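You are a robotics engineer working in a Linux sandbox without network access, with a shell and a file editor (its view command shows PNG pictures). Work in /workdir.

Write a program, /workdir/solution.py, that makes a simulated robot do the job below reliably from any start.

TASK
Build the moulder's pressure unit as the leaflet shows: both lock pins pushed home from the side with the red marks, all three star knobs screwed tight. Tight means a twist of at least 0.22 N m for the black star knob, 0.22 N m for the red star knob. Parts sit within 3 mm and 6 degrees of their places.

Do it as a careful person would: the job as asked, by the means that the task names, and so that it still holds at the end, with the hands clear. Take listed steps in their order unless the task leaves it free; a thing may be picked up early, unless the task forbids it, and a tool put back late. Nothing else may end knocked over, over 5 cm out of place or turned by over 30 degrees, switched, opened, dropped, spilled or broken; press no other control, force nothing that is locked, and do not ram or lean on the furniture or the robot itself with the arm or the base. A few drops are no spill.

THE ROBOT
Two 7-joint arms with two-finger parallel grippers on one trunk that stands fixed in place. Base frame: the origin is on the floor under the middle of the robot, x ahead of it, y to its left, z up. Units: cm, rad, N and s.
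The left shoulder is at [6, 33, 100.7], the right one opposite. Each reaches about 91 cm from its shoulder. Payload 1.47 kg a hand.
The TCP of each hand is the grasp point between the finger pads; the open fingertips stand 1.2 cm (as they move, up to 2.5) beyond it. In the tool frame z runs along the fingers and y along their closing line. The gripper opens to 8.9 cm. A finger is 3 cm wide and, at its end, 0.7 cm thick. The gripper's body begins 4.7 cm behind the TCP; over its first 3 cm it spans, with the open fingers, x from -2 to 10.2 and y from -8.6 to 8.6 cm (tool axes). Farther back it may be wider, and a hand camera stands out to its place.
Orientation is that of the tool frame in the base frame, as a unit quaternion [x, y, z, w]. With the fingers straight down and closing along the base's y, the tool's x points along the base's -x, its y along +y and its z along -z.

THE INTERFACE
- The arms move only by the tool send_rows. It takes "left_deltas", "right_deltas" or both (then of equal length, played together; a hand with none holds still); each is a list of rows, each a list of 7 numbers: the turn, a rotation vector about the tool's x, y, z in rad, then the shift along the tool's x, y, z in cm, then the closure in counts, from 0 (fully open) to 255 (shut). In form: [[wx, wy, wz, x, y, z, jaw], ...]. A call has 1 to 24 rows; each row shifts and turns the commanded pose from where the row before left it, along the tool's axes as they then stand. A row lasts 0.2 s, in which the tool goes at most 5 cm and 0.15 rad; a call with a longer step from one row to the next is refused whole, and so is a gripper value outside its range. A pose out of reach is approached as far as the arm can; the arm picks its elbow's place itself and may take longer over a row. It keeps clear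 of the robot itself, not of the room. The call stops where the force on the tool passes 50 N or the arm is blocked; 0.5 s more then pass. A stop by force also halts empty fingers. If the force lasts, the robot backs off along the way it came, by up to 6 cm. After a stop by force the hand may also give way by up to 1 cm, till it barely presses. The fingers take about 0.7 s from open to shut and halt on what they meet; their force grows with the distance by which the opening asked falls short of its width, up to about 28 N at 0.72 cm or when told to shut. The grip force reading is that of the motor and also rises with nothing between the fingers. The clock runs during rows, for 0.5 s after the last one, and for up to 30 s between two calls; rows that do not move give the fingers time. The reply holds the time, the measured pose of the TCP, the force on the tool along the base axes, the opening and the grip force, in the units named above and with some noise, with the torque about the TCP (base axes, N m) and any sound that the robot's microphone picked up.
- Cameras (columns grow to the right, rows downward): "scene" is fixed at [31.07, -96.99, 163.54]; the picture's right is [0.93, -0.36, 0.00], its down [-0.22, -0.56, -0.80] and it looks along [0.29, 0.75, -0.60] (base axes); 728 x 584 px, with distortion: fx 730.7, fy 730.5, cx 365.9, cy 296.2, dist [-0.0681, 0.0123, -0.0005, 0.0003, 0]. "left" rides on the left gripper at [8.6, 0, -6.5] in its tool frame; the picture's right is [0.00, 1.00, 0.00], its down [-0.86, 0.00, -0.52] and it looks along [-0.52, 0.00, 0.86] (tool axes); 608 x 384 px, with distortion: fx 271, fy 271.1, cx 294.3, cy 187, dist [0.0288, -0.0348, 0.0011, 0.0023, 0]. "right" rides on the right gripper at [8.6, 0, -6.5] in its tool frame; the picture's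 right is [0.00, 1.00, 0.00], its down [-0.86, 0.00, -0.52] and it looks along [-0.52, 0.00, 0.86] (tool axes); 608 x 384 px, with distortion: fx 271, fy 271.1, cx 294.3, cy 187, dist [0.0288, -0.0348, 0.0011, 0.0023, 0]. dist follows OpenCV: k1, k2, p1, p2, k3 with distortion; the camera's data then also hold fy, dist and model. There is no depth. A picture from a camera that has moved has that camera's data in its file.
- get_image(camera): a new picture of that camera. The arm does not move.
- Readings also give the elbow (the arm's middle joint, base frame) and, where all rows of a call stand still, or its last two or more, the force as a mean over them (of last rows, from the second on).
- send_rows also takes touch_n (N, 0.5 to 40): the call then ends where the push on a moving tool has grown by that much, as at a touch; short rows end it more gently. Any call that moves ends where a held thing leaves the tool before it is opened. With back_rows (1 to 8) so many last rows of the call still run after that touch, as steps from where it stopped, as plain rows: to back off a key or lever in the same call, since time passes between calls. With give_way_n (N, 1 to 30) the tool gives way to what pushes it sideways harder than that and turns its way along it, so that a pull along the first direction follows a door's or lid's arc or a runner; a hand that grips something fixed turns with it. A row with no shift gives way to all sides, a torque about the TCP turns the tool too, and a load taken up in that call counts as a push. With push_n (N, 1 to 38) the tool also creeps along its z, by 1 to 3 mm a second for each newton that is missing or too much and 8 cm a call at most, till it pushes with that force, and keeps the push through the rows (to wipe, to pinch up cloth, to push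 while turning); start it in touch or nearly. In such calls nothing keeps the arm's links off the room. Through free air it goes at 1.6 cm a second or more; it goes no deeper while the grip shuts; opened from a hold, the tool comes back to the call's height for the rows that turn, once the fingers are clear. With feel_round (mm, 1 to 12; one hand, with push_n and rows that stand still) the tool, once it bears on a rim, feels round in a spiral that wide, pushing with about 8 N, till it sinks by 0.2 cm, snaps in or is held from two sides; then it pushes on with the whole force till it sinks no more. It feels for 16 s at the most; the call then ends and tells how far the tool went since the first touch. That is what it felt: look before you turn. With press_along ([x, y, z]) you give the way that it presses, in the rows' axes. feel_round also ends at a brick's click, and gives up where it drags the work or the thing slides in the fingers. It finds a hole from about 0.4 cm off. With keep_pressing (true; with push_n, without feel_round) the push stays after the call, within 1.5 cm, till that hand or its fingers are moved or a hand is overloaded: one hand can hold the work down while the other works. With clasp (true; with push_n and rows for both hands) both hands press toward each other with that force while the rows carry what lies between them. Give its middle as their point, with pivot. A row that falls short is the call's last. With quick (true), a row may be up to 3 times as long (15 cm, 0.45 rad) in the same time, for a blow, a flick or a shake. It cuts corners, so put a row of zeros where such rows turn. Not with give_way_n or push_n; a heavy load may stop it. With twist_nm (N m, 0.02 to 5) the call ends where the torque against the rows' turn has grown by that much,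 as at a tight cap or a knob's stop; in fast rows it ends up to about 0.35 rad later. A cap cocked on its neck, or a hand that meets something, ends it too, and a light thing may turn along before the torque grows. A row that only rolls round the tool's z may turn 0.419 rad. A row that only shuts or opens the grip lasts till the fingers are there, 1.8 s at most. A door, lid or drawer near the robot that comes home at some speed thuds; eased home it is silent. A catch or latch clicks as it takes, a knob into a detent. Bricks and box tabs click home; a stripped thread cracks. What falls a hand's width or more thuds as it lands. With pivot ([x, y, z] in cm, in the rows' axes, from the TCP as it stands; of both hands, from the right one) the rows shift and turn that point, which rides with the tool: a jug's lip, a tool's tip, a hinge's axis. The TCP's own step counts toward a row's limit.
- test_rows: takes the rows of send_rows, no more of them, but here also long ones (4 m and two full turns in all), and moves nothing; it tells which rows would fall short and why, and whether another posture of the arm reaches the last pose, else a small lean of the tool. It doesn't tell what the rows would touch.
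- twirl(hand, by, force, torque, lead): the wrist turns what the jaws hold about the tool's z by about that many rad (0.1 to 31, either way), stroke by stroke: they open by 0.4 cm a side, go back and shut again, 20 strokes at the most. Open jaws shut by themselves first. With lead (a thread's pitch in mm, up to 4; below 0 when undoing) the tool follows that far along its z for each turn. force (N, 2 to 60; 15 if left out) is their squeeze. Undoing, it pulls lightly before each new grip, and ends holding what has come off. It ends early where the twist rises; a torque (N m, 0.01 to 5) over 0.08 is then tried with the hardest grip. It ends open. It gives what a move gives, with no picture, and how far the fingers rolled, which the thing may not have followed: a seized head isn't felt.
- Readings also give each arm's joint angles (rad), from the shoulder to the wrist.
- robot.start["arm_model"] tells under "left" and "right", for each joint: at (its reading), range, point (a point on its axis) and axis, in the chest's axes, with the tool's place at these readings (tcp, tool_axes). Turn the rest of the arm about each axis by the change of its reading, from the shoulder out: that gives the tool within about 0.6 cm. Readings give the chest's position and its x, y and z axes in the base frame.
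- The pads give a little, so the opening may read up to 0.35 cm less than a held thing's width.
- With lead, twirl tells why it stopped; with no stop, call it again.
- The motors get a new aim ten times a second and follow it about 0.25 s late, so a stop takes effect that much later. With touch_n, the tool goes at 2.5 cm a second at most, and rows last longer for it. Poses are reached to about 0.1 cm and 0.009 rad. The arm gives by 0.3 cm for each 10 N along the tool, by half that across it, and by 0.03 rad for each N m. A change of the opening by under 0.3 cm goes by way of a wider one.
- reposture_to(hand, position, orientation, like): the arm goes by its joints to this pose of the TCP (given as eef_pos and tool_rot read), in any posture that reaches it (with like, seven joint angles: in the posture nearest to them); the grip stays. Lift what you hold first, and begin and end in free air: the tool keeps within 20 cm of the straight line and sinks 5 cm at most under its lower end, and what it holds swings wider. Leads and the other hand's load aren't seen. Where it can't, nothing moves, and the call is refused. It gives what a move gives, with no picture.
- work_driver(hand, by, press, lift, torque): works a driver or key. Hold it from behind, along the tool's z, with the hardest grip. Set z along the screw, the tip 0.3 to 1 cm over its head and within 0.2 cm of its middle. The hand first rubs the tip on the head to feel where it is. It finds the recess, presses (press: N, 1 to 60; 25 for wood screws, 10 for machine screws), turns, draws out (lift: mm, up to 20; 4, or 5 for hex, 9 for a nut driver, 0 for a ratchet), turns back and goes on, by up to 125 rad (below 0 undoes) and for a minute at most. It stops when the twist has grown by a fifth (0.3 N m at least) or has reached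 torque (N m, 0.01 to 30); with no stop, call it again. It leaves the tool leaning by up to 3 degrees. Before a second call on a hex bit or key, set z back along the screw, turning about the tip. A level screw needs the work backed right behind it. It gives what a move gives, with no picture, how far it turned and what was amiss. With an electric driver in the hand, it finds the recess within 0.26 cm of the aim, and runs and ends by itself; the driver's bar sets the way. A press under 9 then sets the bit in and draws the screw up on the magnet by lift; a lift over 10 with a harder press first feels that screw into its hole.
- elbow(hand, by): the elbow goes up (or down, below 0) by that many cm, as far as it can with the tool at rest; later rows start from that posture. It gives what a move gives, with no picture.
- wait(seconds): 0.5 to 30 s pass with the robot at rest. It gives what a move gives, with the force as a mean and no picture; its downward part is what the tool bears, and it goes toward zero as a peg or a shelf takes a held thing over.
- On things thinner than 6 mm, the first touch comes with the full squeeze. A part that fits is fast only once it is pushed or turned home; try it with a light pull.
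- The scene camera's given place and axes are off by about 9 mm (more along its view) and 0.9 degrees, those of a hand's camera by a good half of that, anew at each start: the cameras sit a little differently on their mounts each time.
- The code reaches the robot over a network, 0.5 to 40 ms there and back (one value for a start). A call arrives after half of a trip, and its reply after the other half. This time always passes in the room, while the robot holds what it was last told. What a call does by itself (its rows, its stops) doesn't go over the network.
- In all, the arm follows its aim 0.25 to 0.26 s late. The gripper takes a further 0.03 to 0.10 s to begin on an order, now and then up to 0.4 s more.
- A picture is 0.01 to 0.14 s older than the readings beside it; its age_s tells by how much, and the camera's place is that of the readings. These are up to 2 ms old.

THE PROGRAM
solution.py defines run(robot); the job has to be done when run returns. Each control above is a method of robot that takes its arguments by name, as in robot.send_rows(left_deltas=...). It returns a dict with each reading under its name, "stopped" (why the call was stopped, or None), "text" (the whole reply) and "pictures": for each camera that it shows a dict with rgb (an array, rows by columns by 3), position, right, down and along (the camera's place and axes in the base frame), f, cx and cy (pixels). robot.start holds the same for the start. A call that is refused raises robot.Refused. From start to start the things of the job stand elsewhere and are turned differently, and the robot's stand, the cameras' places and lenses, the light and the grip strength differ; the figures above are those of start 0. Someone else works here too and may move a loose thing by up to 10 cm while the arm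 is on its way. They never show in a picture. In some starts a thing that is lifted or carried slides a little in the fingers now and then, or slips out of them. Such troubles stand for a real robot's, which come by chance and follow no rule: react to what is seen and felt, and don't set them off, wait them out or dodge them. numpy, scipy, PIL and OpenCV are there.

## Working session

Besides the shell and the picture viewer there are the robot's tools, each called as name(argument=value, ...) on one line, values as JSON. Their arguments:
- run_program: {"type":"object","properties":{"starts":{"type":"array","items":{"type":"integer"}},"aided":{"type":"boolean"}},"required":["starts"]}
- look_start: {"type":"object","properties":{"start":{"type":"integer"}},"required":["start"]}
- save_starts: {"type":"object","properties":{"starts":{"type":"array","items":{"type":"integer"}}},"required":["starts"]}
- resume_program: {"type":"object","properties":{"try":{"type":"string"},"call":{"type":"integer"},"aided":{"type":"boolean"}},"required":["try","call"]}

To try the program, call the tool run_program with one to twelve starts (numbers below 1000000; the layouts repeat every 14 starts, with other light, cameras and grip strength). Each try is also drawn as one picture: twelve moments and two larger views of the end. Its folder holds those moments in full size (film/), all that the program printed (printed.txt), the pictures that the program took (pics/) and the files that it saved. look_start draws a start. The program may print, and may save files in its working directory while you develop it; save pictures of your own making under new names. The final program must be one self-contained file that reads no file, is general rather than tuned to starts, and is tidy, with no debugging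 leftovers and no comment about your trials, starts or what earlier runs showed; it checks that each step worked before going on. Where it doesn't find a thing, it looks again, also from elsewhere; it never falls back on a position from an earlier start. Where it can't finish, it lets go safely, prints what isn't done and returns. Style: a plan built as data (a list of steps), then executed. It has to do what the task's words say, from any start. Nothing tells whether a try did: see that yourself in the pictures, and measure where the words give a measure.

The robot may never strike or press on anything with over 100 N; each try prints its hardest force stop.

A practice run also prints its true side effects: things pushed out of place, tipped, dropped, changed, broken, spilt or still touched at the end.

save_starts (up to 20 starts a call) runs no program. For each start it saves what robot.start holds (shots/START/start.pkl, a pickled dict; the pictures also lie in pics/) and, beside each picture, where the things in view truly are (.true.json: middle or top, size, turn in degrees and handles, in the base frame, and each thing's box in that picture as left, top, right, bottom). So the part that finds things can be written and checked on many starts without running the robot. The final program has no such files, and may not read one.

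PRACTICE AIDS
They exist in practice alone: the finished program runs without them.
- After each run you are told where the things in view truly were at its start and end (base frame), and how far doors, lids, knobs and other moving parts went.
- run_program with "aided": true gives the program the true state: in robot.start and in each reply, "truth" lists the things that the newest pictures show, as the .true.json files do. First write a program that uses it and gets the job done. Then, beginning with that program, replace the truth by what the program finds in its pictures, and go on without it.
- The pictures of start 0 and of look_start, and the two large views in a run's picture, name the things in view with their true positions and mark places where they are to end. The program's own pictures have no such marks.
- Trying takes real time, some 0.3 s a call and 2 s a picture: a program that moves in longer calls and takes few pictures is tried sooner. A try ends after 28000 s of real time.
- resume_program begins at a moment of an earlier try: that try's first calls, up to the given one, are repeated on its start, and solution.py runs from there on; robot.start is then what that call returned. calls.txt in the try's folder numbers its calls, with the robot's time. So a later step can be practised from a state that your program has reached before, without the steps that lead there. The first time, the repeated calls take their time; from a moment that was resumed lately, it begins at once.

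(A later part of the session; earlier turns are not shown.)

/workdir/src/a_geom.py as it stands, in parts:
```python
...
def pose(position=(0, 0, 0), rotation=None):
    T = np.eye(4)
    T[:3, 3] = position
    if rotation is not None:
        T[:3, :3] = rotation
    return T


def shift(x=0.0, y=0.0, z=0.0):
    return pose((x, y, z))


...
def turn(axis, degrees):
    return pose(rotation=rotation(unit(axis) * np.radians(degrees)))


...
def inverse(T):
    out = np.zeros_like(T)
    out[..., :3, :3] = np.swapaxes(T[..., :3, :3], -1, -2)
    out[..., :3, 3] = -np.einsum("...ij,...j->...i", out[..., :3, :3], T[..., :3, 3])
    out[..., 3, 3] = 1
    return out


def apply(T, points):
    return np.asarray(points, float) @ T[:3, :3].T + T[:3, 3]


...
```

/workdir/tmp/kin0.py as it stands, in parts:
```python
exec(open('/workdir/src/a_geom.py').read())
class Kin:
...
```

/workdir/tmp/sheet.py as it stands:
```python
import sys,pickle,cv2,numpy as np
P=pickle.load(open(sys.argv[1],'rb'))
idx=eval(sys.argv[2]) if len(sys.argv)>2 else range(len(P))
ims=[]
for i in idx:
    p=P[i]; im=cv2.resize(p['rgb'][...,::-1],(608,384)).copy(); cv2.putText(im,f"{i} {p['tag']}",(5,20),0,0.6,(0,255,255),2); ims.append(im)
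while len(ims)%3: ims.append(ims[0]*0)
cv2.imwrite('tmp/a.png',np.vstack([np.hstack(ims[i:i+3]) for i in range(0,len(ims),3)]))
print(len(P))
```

View /workdir/tmp/a.png

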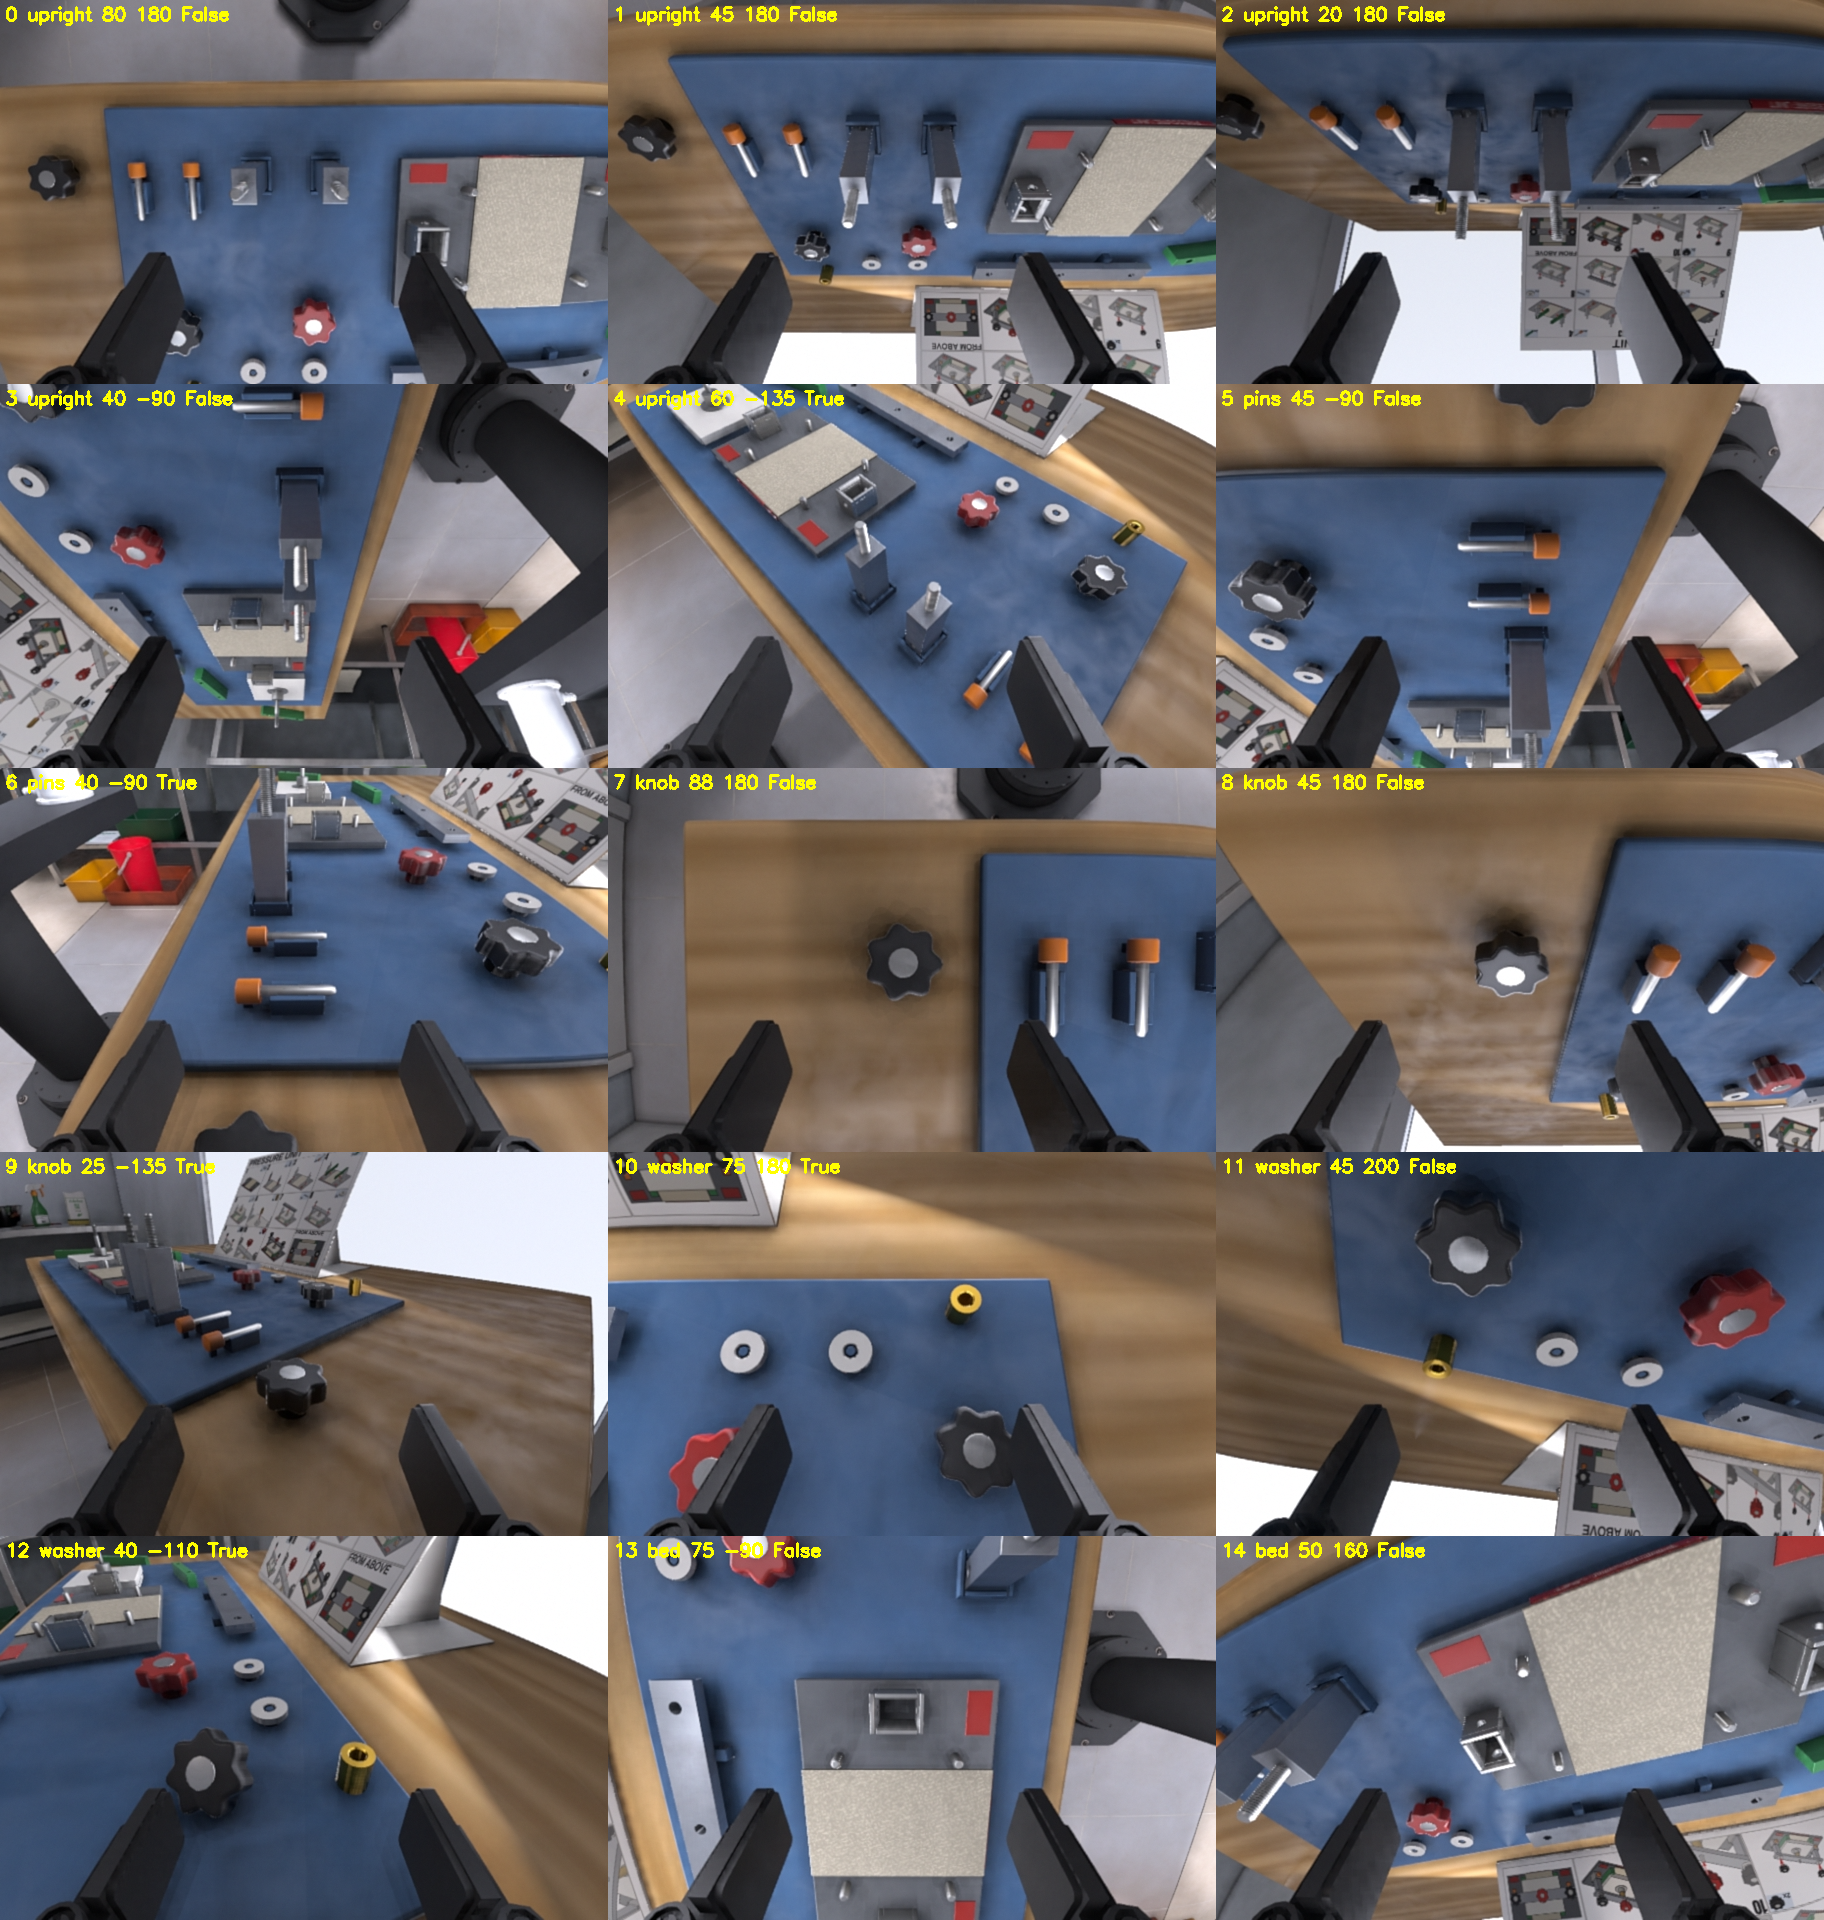

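```bash
cd /workdir; python3 tmp/sheet.py runs/003_start1/pics.pkl 'range(16,25)'; python3 - <<'E'
import pickle
P=pickle.load(open('runs/003_start1/pics.pkl','rb'))
for i,p in enumerate(P):
    print(i,p['tag'],[(t['centre'],t['tilt']) for t in p['truth'] or [] if t['name'].startswith('black')],p['age_s'])
print({k:v for k,v in P[0].items() if k not in('rgb','truth')})
print({k:v for k,v in P[20].items() if k in('f','fy','cx','cy','dist')})
for s in range(14):
    d=pickle.load(open(f'shots/{s}/start.pkl','rb'))
    print(s,[(p['f'],p['cx'],p['cy'],list(p['dist'])) for c,p in d['pictures'].items() if c=='left'])
E
```

```text
25
0 upright 80 180 False [([59.5, -40.3, 75.3], 0), ([75.1, -28.9, 76.3], 0)] 0.046
1 upright 45 180 False [([59.5, -40.3, 75.3], 0), ([75.1, -28.9, 76.3], 0)] 0.047
2 upright 20 180 False [([59.5, -40.3, 75.3], 0), ([75.1, -28.9, 76.3], 0)] 0.055
3 upright 40 -90 False [([59.5, -40.3, 75.3], 0), ([75.1, -28.9, 76.3], 0)] 0.037
4 upright 60 -135 True [([59.5, -40.3, 75.3], 0), ([75.1, -28.9, 76.3], 0)] 0.046
5 pins 45 -90 False [([59.5, -40.3, 75.3], 0), ([75.1, -28.9, 76.3], 0)] 0.038
6 pins 40 -90 True [([59.5, -40.3, 75.3], 0), ([75.1, -28.9, 76.3], 0)] 0.023
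7 knob 88 180 False [([59.5, -40.3, 75.3], 0), ([75.1, -28.9, 76.3], 0)] 0.035
8 knob 45 180 False [([59.5, -40.3, 75.3], 0), ([75.1, -28.9, 76.3], 0)] 0.054
9 knob 25 -135 True [([59.5, -40.3, 75.3], 0), ([75.1, -28.9, 76.3], 0)] 0.041
10 washer 75 180 True [([59.5, -40.3, 75.3], 0), ([75.1, -28.9, 76.3], 0)] 0.023
11 washer 45 200 False [([59.5, -40.3, 75.3], 0), ([75.1, -28.9, 76.3], 0)] 0.025
12 washer 40 -110 True [([59.5, -40.3, 75.3], 0), ([76.3, -27.0, 76.6], 46)] 0.045
13 bed 75 -90 False [([59.5, -40.3, 75.3], 0), ([76.3, -27.0, 76.6], 46)] 0.055
14 bed 50 160 False [([59.5, -40.3, 75.3], 0), ([76.3, -27.0, 76.6], 46)] 0.023
15  [([59.5, -40.3, 75.3], 0), ([76.3, -27.0, 76.6], 46)] 0.051
16 bed 55 180 False [([59.5, -40.3, 75.3], 0), ([76.3, -27.0, 76.6], 46)] 0.041
17 bed 70 90 False [([59.5, -40.3, 75.3], 0), ([76.3, -27.0, 76.6], 46)] 0.043
18 bed 75 150 True [([59.5, -40.3, 75.3], 0), ([76.3, -27.0, 76.6], 46)] 0.048
19 bedL 40 180 False [([59.5, -40.3, 75.3], 0), ([76.3, -27.0, 76.6], 46)] 0.038
20 plate 50 180 False [([59.5, -40.3, 75.3], 0), ([76.3, -27.0, 76.6], 46)] 0.035
21 plate 15 180 True [([59.5, -40.3, 75.3], 0), ([76.3, -27.0, 76.6], 46)] 0.032
22 plate 30 120 True [([59.5, -40.3, 75.3], 0), ([76.3, -27.0, 76.6], 46)] 0.036
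23 guide 45 180 False [([59.5, -40.3, 75.3], 0), ([76.3, -27.0, 76.6], 46)] 0.05
24 bar 80 150 True [([59.5, -40.3, 75.3], 0), ([76.3, -27.0, 76.6], 46)] 0.035
{'position': array([ 56.46, -17.63, 101.69]), 'right': array([0.0063, 1.    , 0.0048]), 'down': array([ 0.9848, -0.007 ,  0.1737]), 'along': array([ 0.1737,  0.0036, -0.9848]), 'f': 271.0, 'cx': 294.3, 'cy': 187.0, 'fy': 271.1, 'dist': array([ 0.0288, -0.0348,  0.0011,  0.0023,  0.    ]), 'model': 'radial', 'age_s': 0.046, 'cam': 'right', 'tag': 'upright 80 180 False', 'Tleft': array([[-9.999980e-01,  1.999996e-06,  1.999996e-03,  3.506000e+01],
       [-1.999996e-06,  9.999980e-01, -1.999996e-03,  4.490000e+01],
       [-1.999996e-03, -1.999996e-03, -9.999960e-01,  1.050100e+02],
       [ 0.000000e+00,  0.000000e+00,  0.000000e+00,  1.000000e+00]]), 'openleft': 8.86, 'Tright': array([[-9.32281038e-01,  7.00085886e-03, -3.61667048e-01,
         6.21800000e+01],
       [ 4.79321871e-03,  9.99964006e-01,  7.00085886e-03,
        -1.76200000e+01],
       [ 3.61703042e-01,  4.79321871e-03, -9.32281038e-01,
         9.25200000e+01],
       [ 0.00000000e+00,  0.00000000e+00,  0.00000000e+00,
         1.00000000e+00]]), 'openright': 8.86}
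{'f': 271.0, 'cx': 294.3, 'cy': 187.0, 'fy': 271.1, 'dist': array([ 0.0288, -0.0348,  0.0011,  0.0023,  0.    ])}
0 [(271.0, 294.3, 187.0, [np.float64(0.0288), np.float64(-0.0348), np.float64(0.0011), np.float64(0.0023), np.float64(0.0)])]
1 [(271.0, 294.3, 187.0, [np.float64(0.0288), np.float64(-0.0348), np.float64(0.0011), np.float64(0.0023), np.float64(0.0)])]
2 [(271.0, 294.3, 187.0, [np.float64(0.0288), np.float64(-0.0348), np.float64(0.0011), np.float64(0.0023), np.float64(0.0)])]
3 [(271.0, 294.3, 187.0, [np.float64(0.0288), np.float64(-0.0348), np.float64(0.0011), np.float64(0.0023), np.float64(0.0)])]
4 [(271.0, 294.3, 187.0, [np.float64(0.0288), np.float64(-0.0348), np.float64(0.0011), np.float64(0.0023), np.float64(0.0)])]
5 [(271.0, 294.3, 187.0, [np.float64(0.0288), np.float64(-0.0348), np.float64(0.0011), np.float64(0.0023), np.float64(0.0)])]
6 [(271.0, 294.3, 187.0, [np.float64(0.0288), np.float64(-0.0348), np.float64(0.0011), np.float64(0.0023), np.float64(0.0)])]
7 [(271.0, 294.3, 187.0, [np.float64(0.0288), np.float64(-0.0348), np.float64(0.0011), np.float64(0.0023), np.float64(0.0)])]
8 [(271.0, 294.3, 187.0, [np.float64(0.0288), np.float64(-0.0348), np.float64(0.0011), np.float64(0.0023), np.float64(0.0)])]
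9 [(271.0, 294.3, 187.0, [np.float64(0.0288), np.float64(-0.0348), np.float64(0.0011), np.float64(0.0023), np.float64(0.0)])]
10 [(271.0, 294.3, 187.0, [np.float64(0.0288), np.float64(-0.0348), np.float64(0.0011), np.float64(0.0023), np.float64(0.0)])]
11 [(271.0, 294.3, 187.0, [np.float64(0.0288), np.float64(-0.0348), np.float64(0.0011), np.float64(0.0023), np.float64(0.0)])]
12 [(271.0, 294.3, 187.0, [np.float64(0.0288), np.float64(-0.0348), np.float64(0.0011), np.float64(0.0023), np.float64(0.0)])]
13 [(271.0, 294.3, 187.0, [np.float64(0.0288), np.float64(-0.0348), np.float64(0.0011), np.float64(0.0023), np.float64(0.0)])]
```

View /workdir/tmp/a.png

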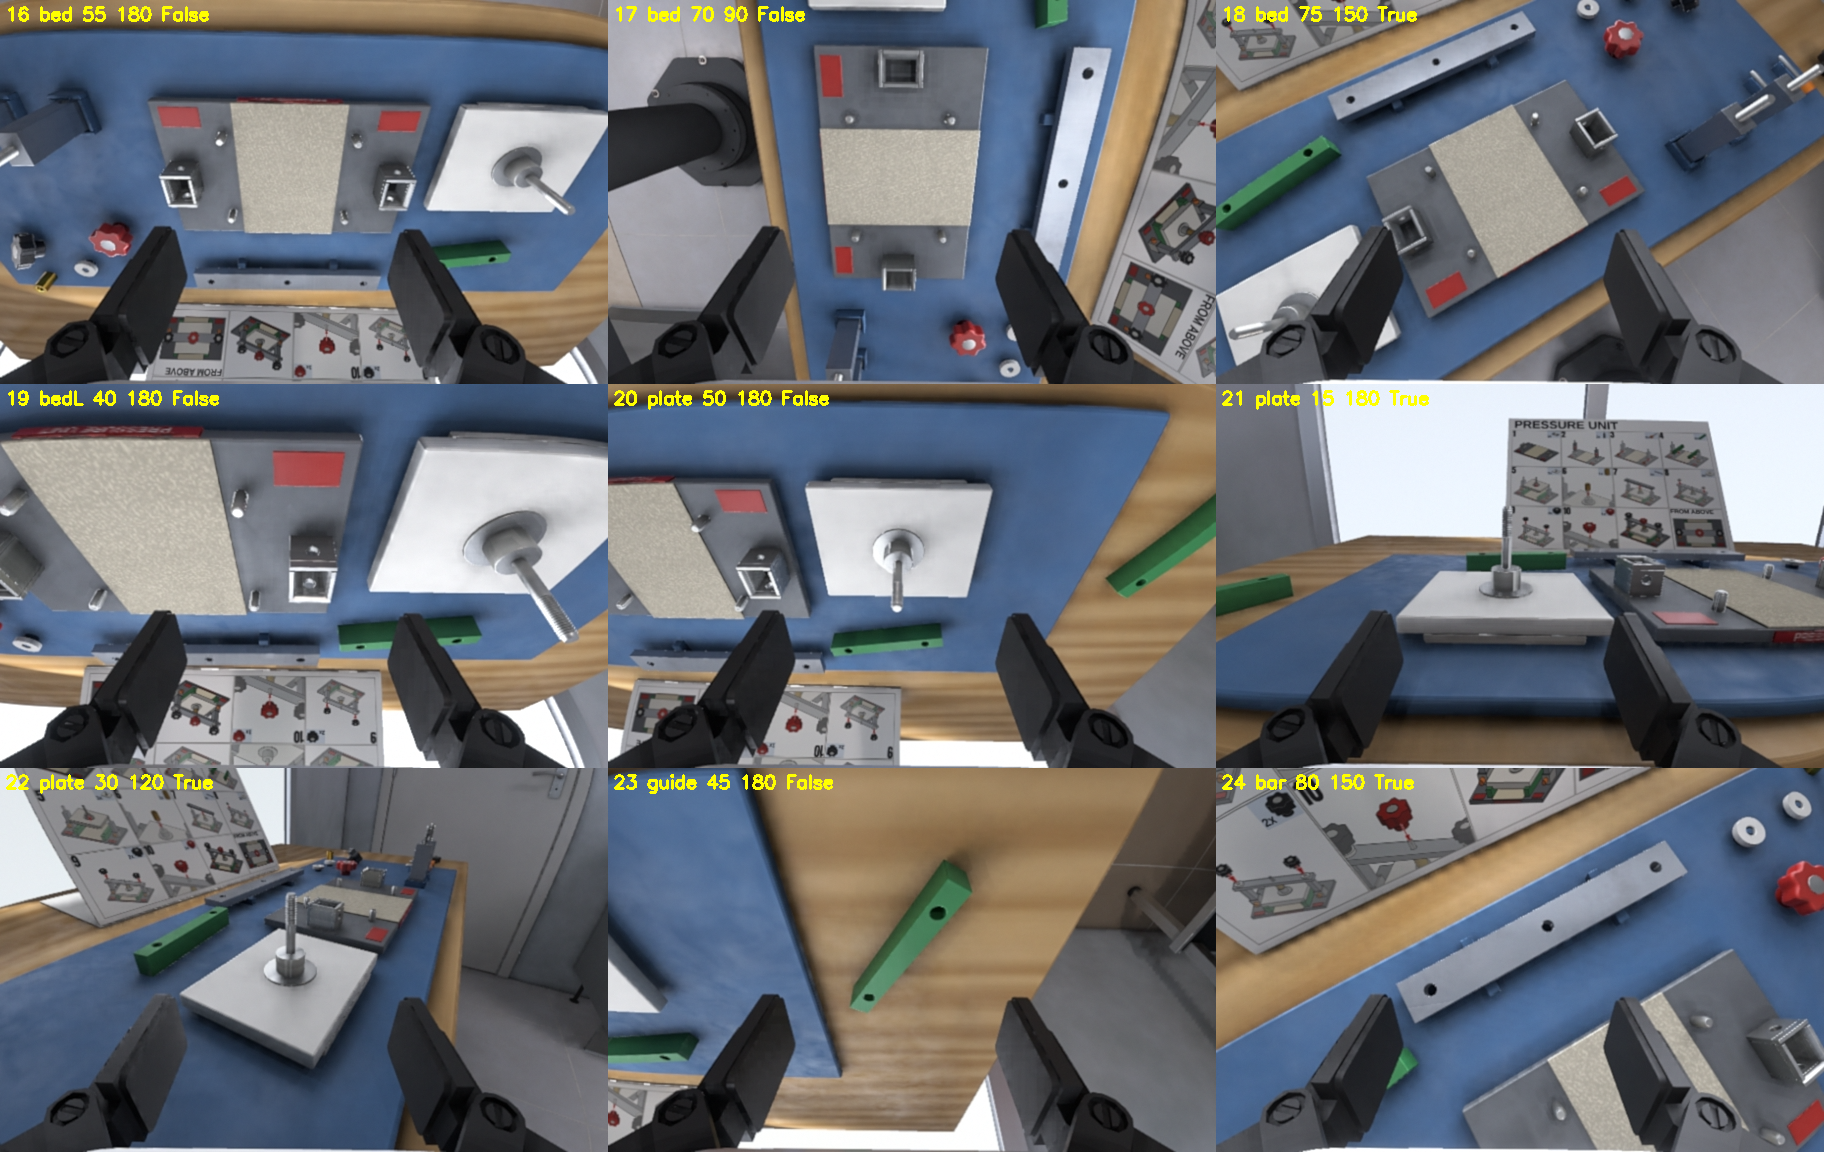

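```bash
cd /workdir; cat > tmp/ortho.py <<'E'
import sys,pickle,cv2,numpy as np
exec(open('/workdir/src/a_geom.py').read())
def camT(p): return pose(p['position'],Rotation.from_matrix(np.column_stack([p['right'],p['down'],p['along']])).as_matrix())
def proj(p,T,P):
    c=apply(inverse(T),P); K=np.array([[p['f'],0,p['cx']],[0,p['fy'],p['cy']],[0,0,1]])
    return cv2.projectPoints(c.reshape(-1,3),np.zeros(3),np.zeros(3),K,p['dist'])[0].reshape(P.shape[:-1]+(2,))
def ortho(p,T,F,w,h,s):
    u,v=np.meshgrid(np.arange(-w,w,1/s),np.arange(h,-h,-1/s))
    uv=proj(p,T,apply(F,np.stack([u,v,0*u],-1))).astype('f4')
    im=cv2.remap(p['rgb'][...,::-1].copy(),uv[...,0],uv[...,1],cv2.INTER_CUBIC)
    ov=im.copy()
    for i in range(-int(w),int(w)+1):
        cv2.line(ov,(int((i+w)*s),0),(int((i+w)*s),im.shape[0]),(0,255,255),1); cv2.putText(im,str(i),(int((i+w)*s)+2,12),0,0.4,(0,255,255))
    for i in range(-int(h),int(h)+1):
        cv2.line(ov,(0,int((h-i)*s)),(im.shape[1],int((h-i)*s)),(0,255,255),1); cv2.putText(im,str(i),(2,int((h-i)*s)-2),0,0.4,(0,255,255))
    return cv2.addWeighted(im,0.8,ov,0.2,0)
E
python3 - <<'E'
exec(open('tmp/ortho.py').read())
P=pickle.load(open('runs/003_start1/pics.pkl','rb'))
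F=shift(65.4,4.5,76.2)@turn(Z,-90)
cv2.imwrite('tmp/a.png',np.vstack([ortho(P[i],camT(P[i]),F,13,8.5,45) for i in (17,13)]))
E
```

```text
(no output)
```

View /workdir/tmp/a.png

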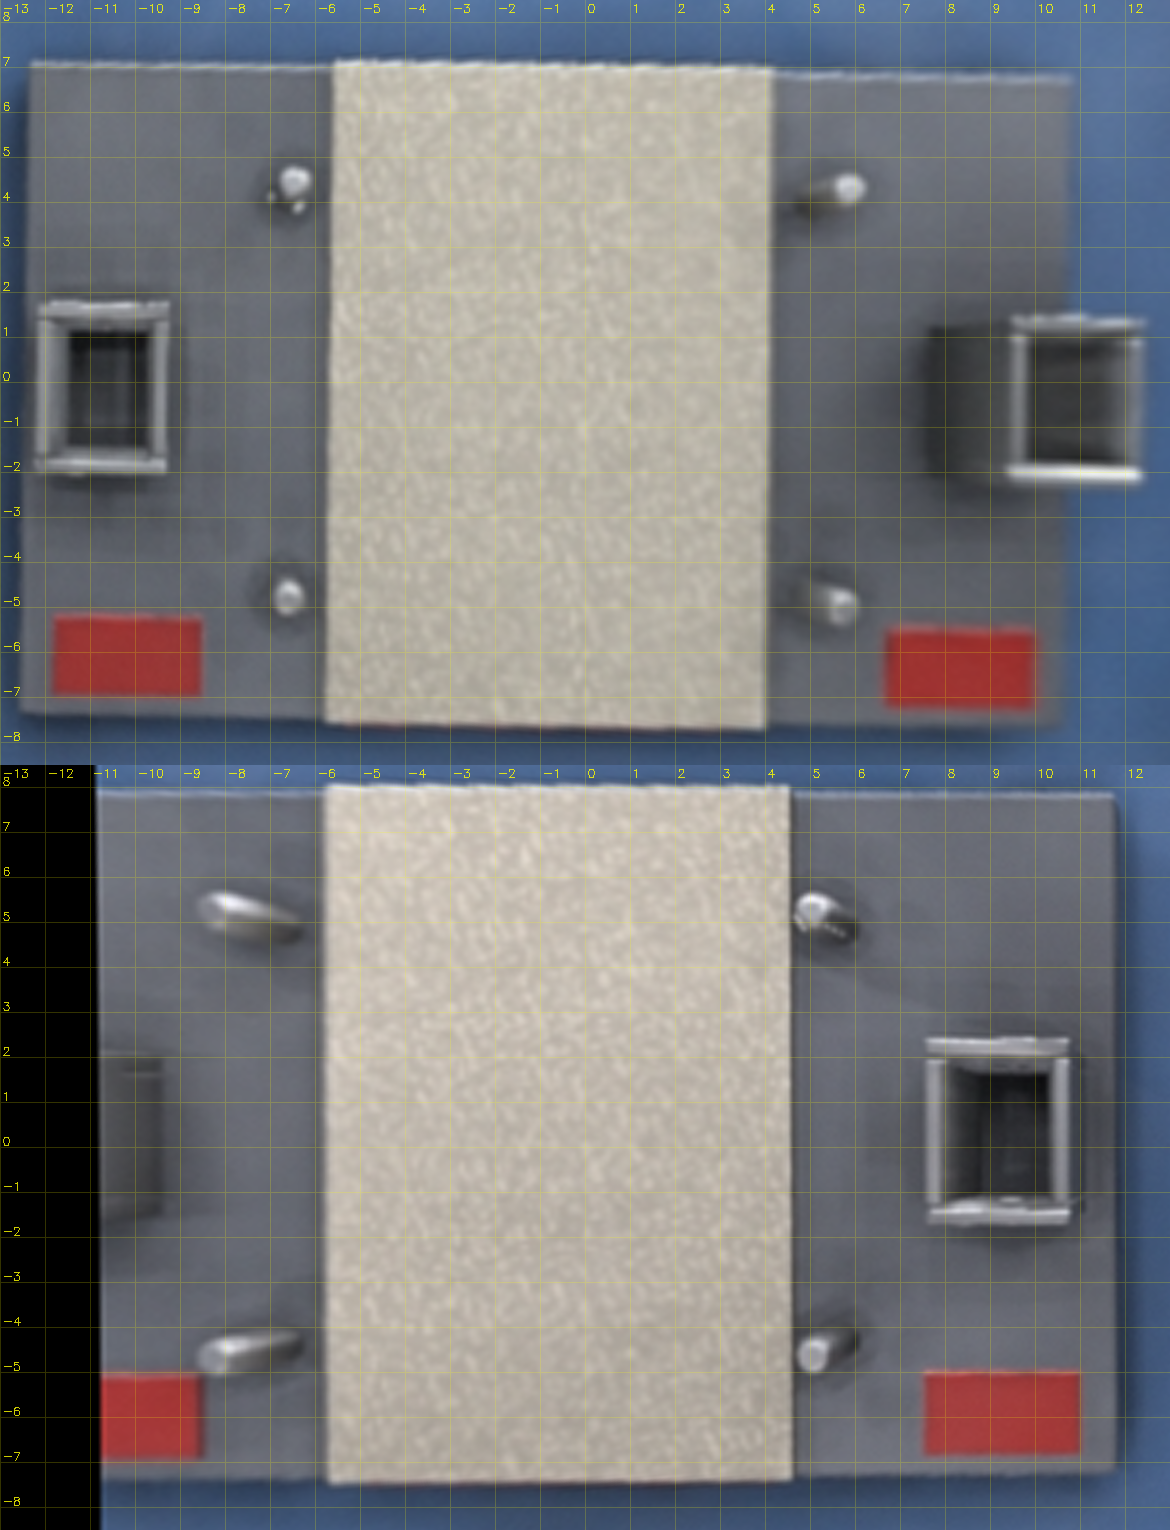

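```bash
cd /workdir; cat > tmp/crop.py <<'E'
import sys,pickle,cv2,numpy as np
def crops(P,L,out='tmp/a.png',size=420,cols=4,gain=1.0):
    ims=[]
    for i,x,y,r in L:
        im=cv2.getRectSubPix(P[i]['rgb'][...,::-1].copy(),(2*r,2*r),(x,y))
        im=cv2.resize(im,(size,size),interpolation=cv2.INTER_CUBIC); im=np.clip(255*(im/255.)**(1/gain),0,255).astype('u1'); cv2.putText(im,str(i),(5,20),0,0.6,(0,255,255),2); ims.append(im)
    while len(ims)%cols: ims.append(ims[0]*0)
    cv2.imwrite(out,np.vstack([np.hstack(ims[i:i+cols]) for i in range(0,len(ims),cols)]))
E
python3 - <<'E'
exec(open('tmp/crop.py').read())
P=pickle.load(open('runs/003_start1/pics.pkl','rb'))
crops(P,[(3,300,160,85),(2,250,165,85),(6,285,225,60),(7,445,220,60),(9,292,235,50),(7,296,193,50),(16,28,250,35),(12,210,235,55),(12,357,232,35),(10,355,152,30),(12,269,175,30),(10,243,199,30),(19,312,185,45),(21,425,195,35),(21,290,175,70),(21,230,235,55)],gain=1.4,size=400)
E
```

```text
(no output)
```

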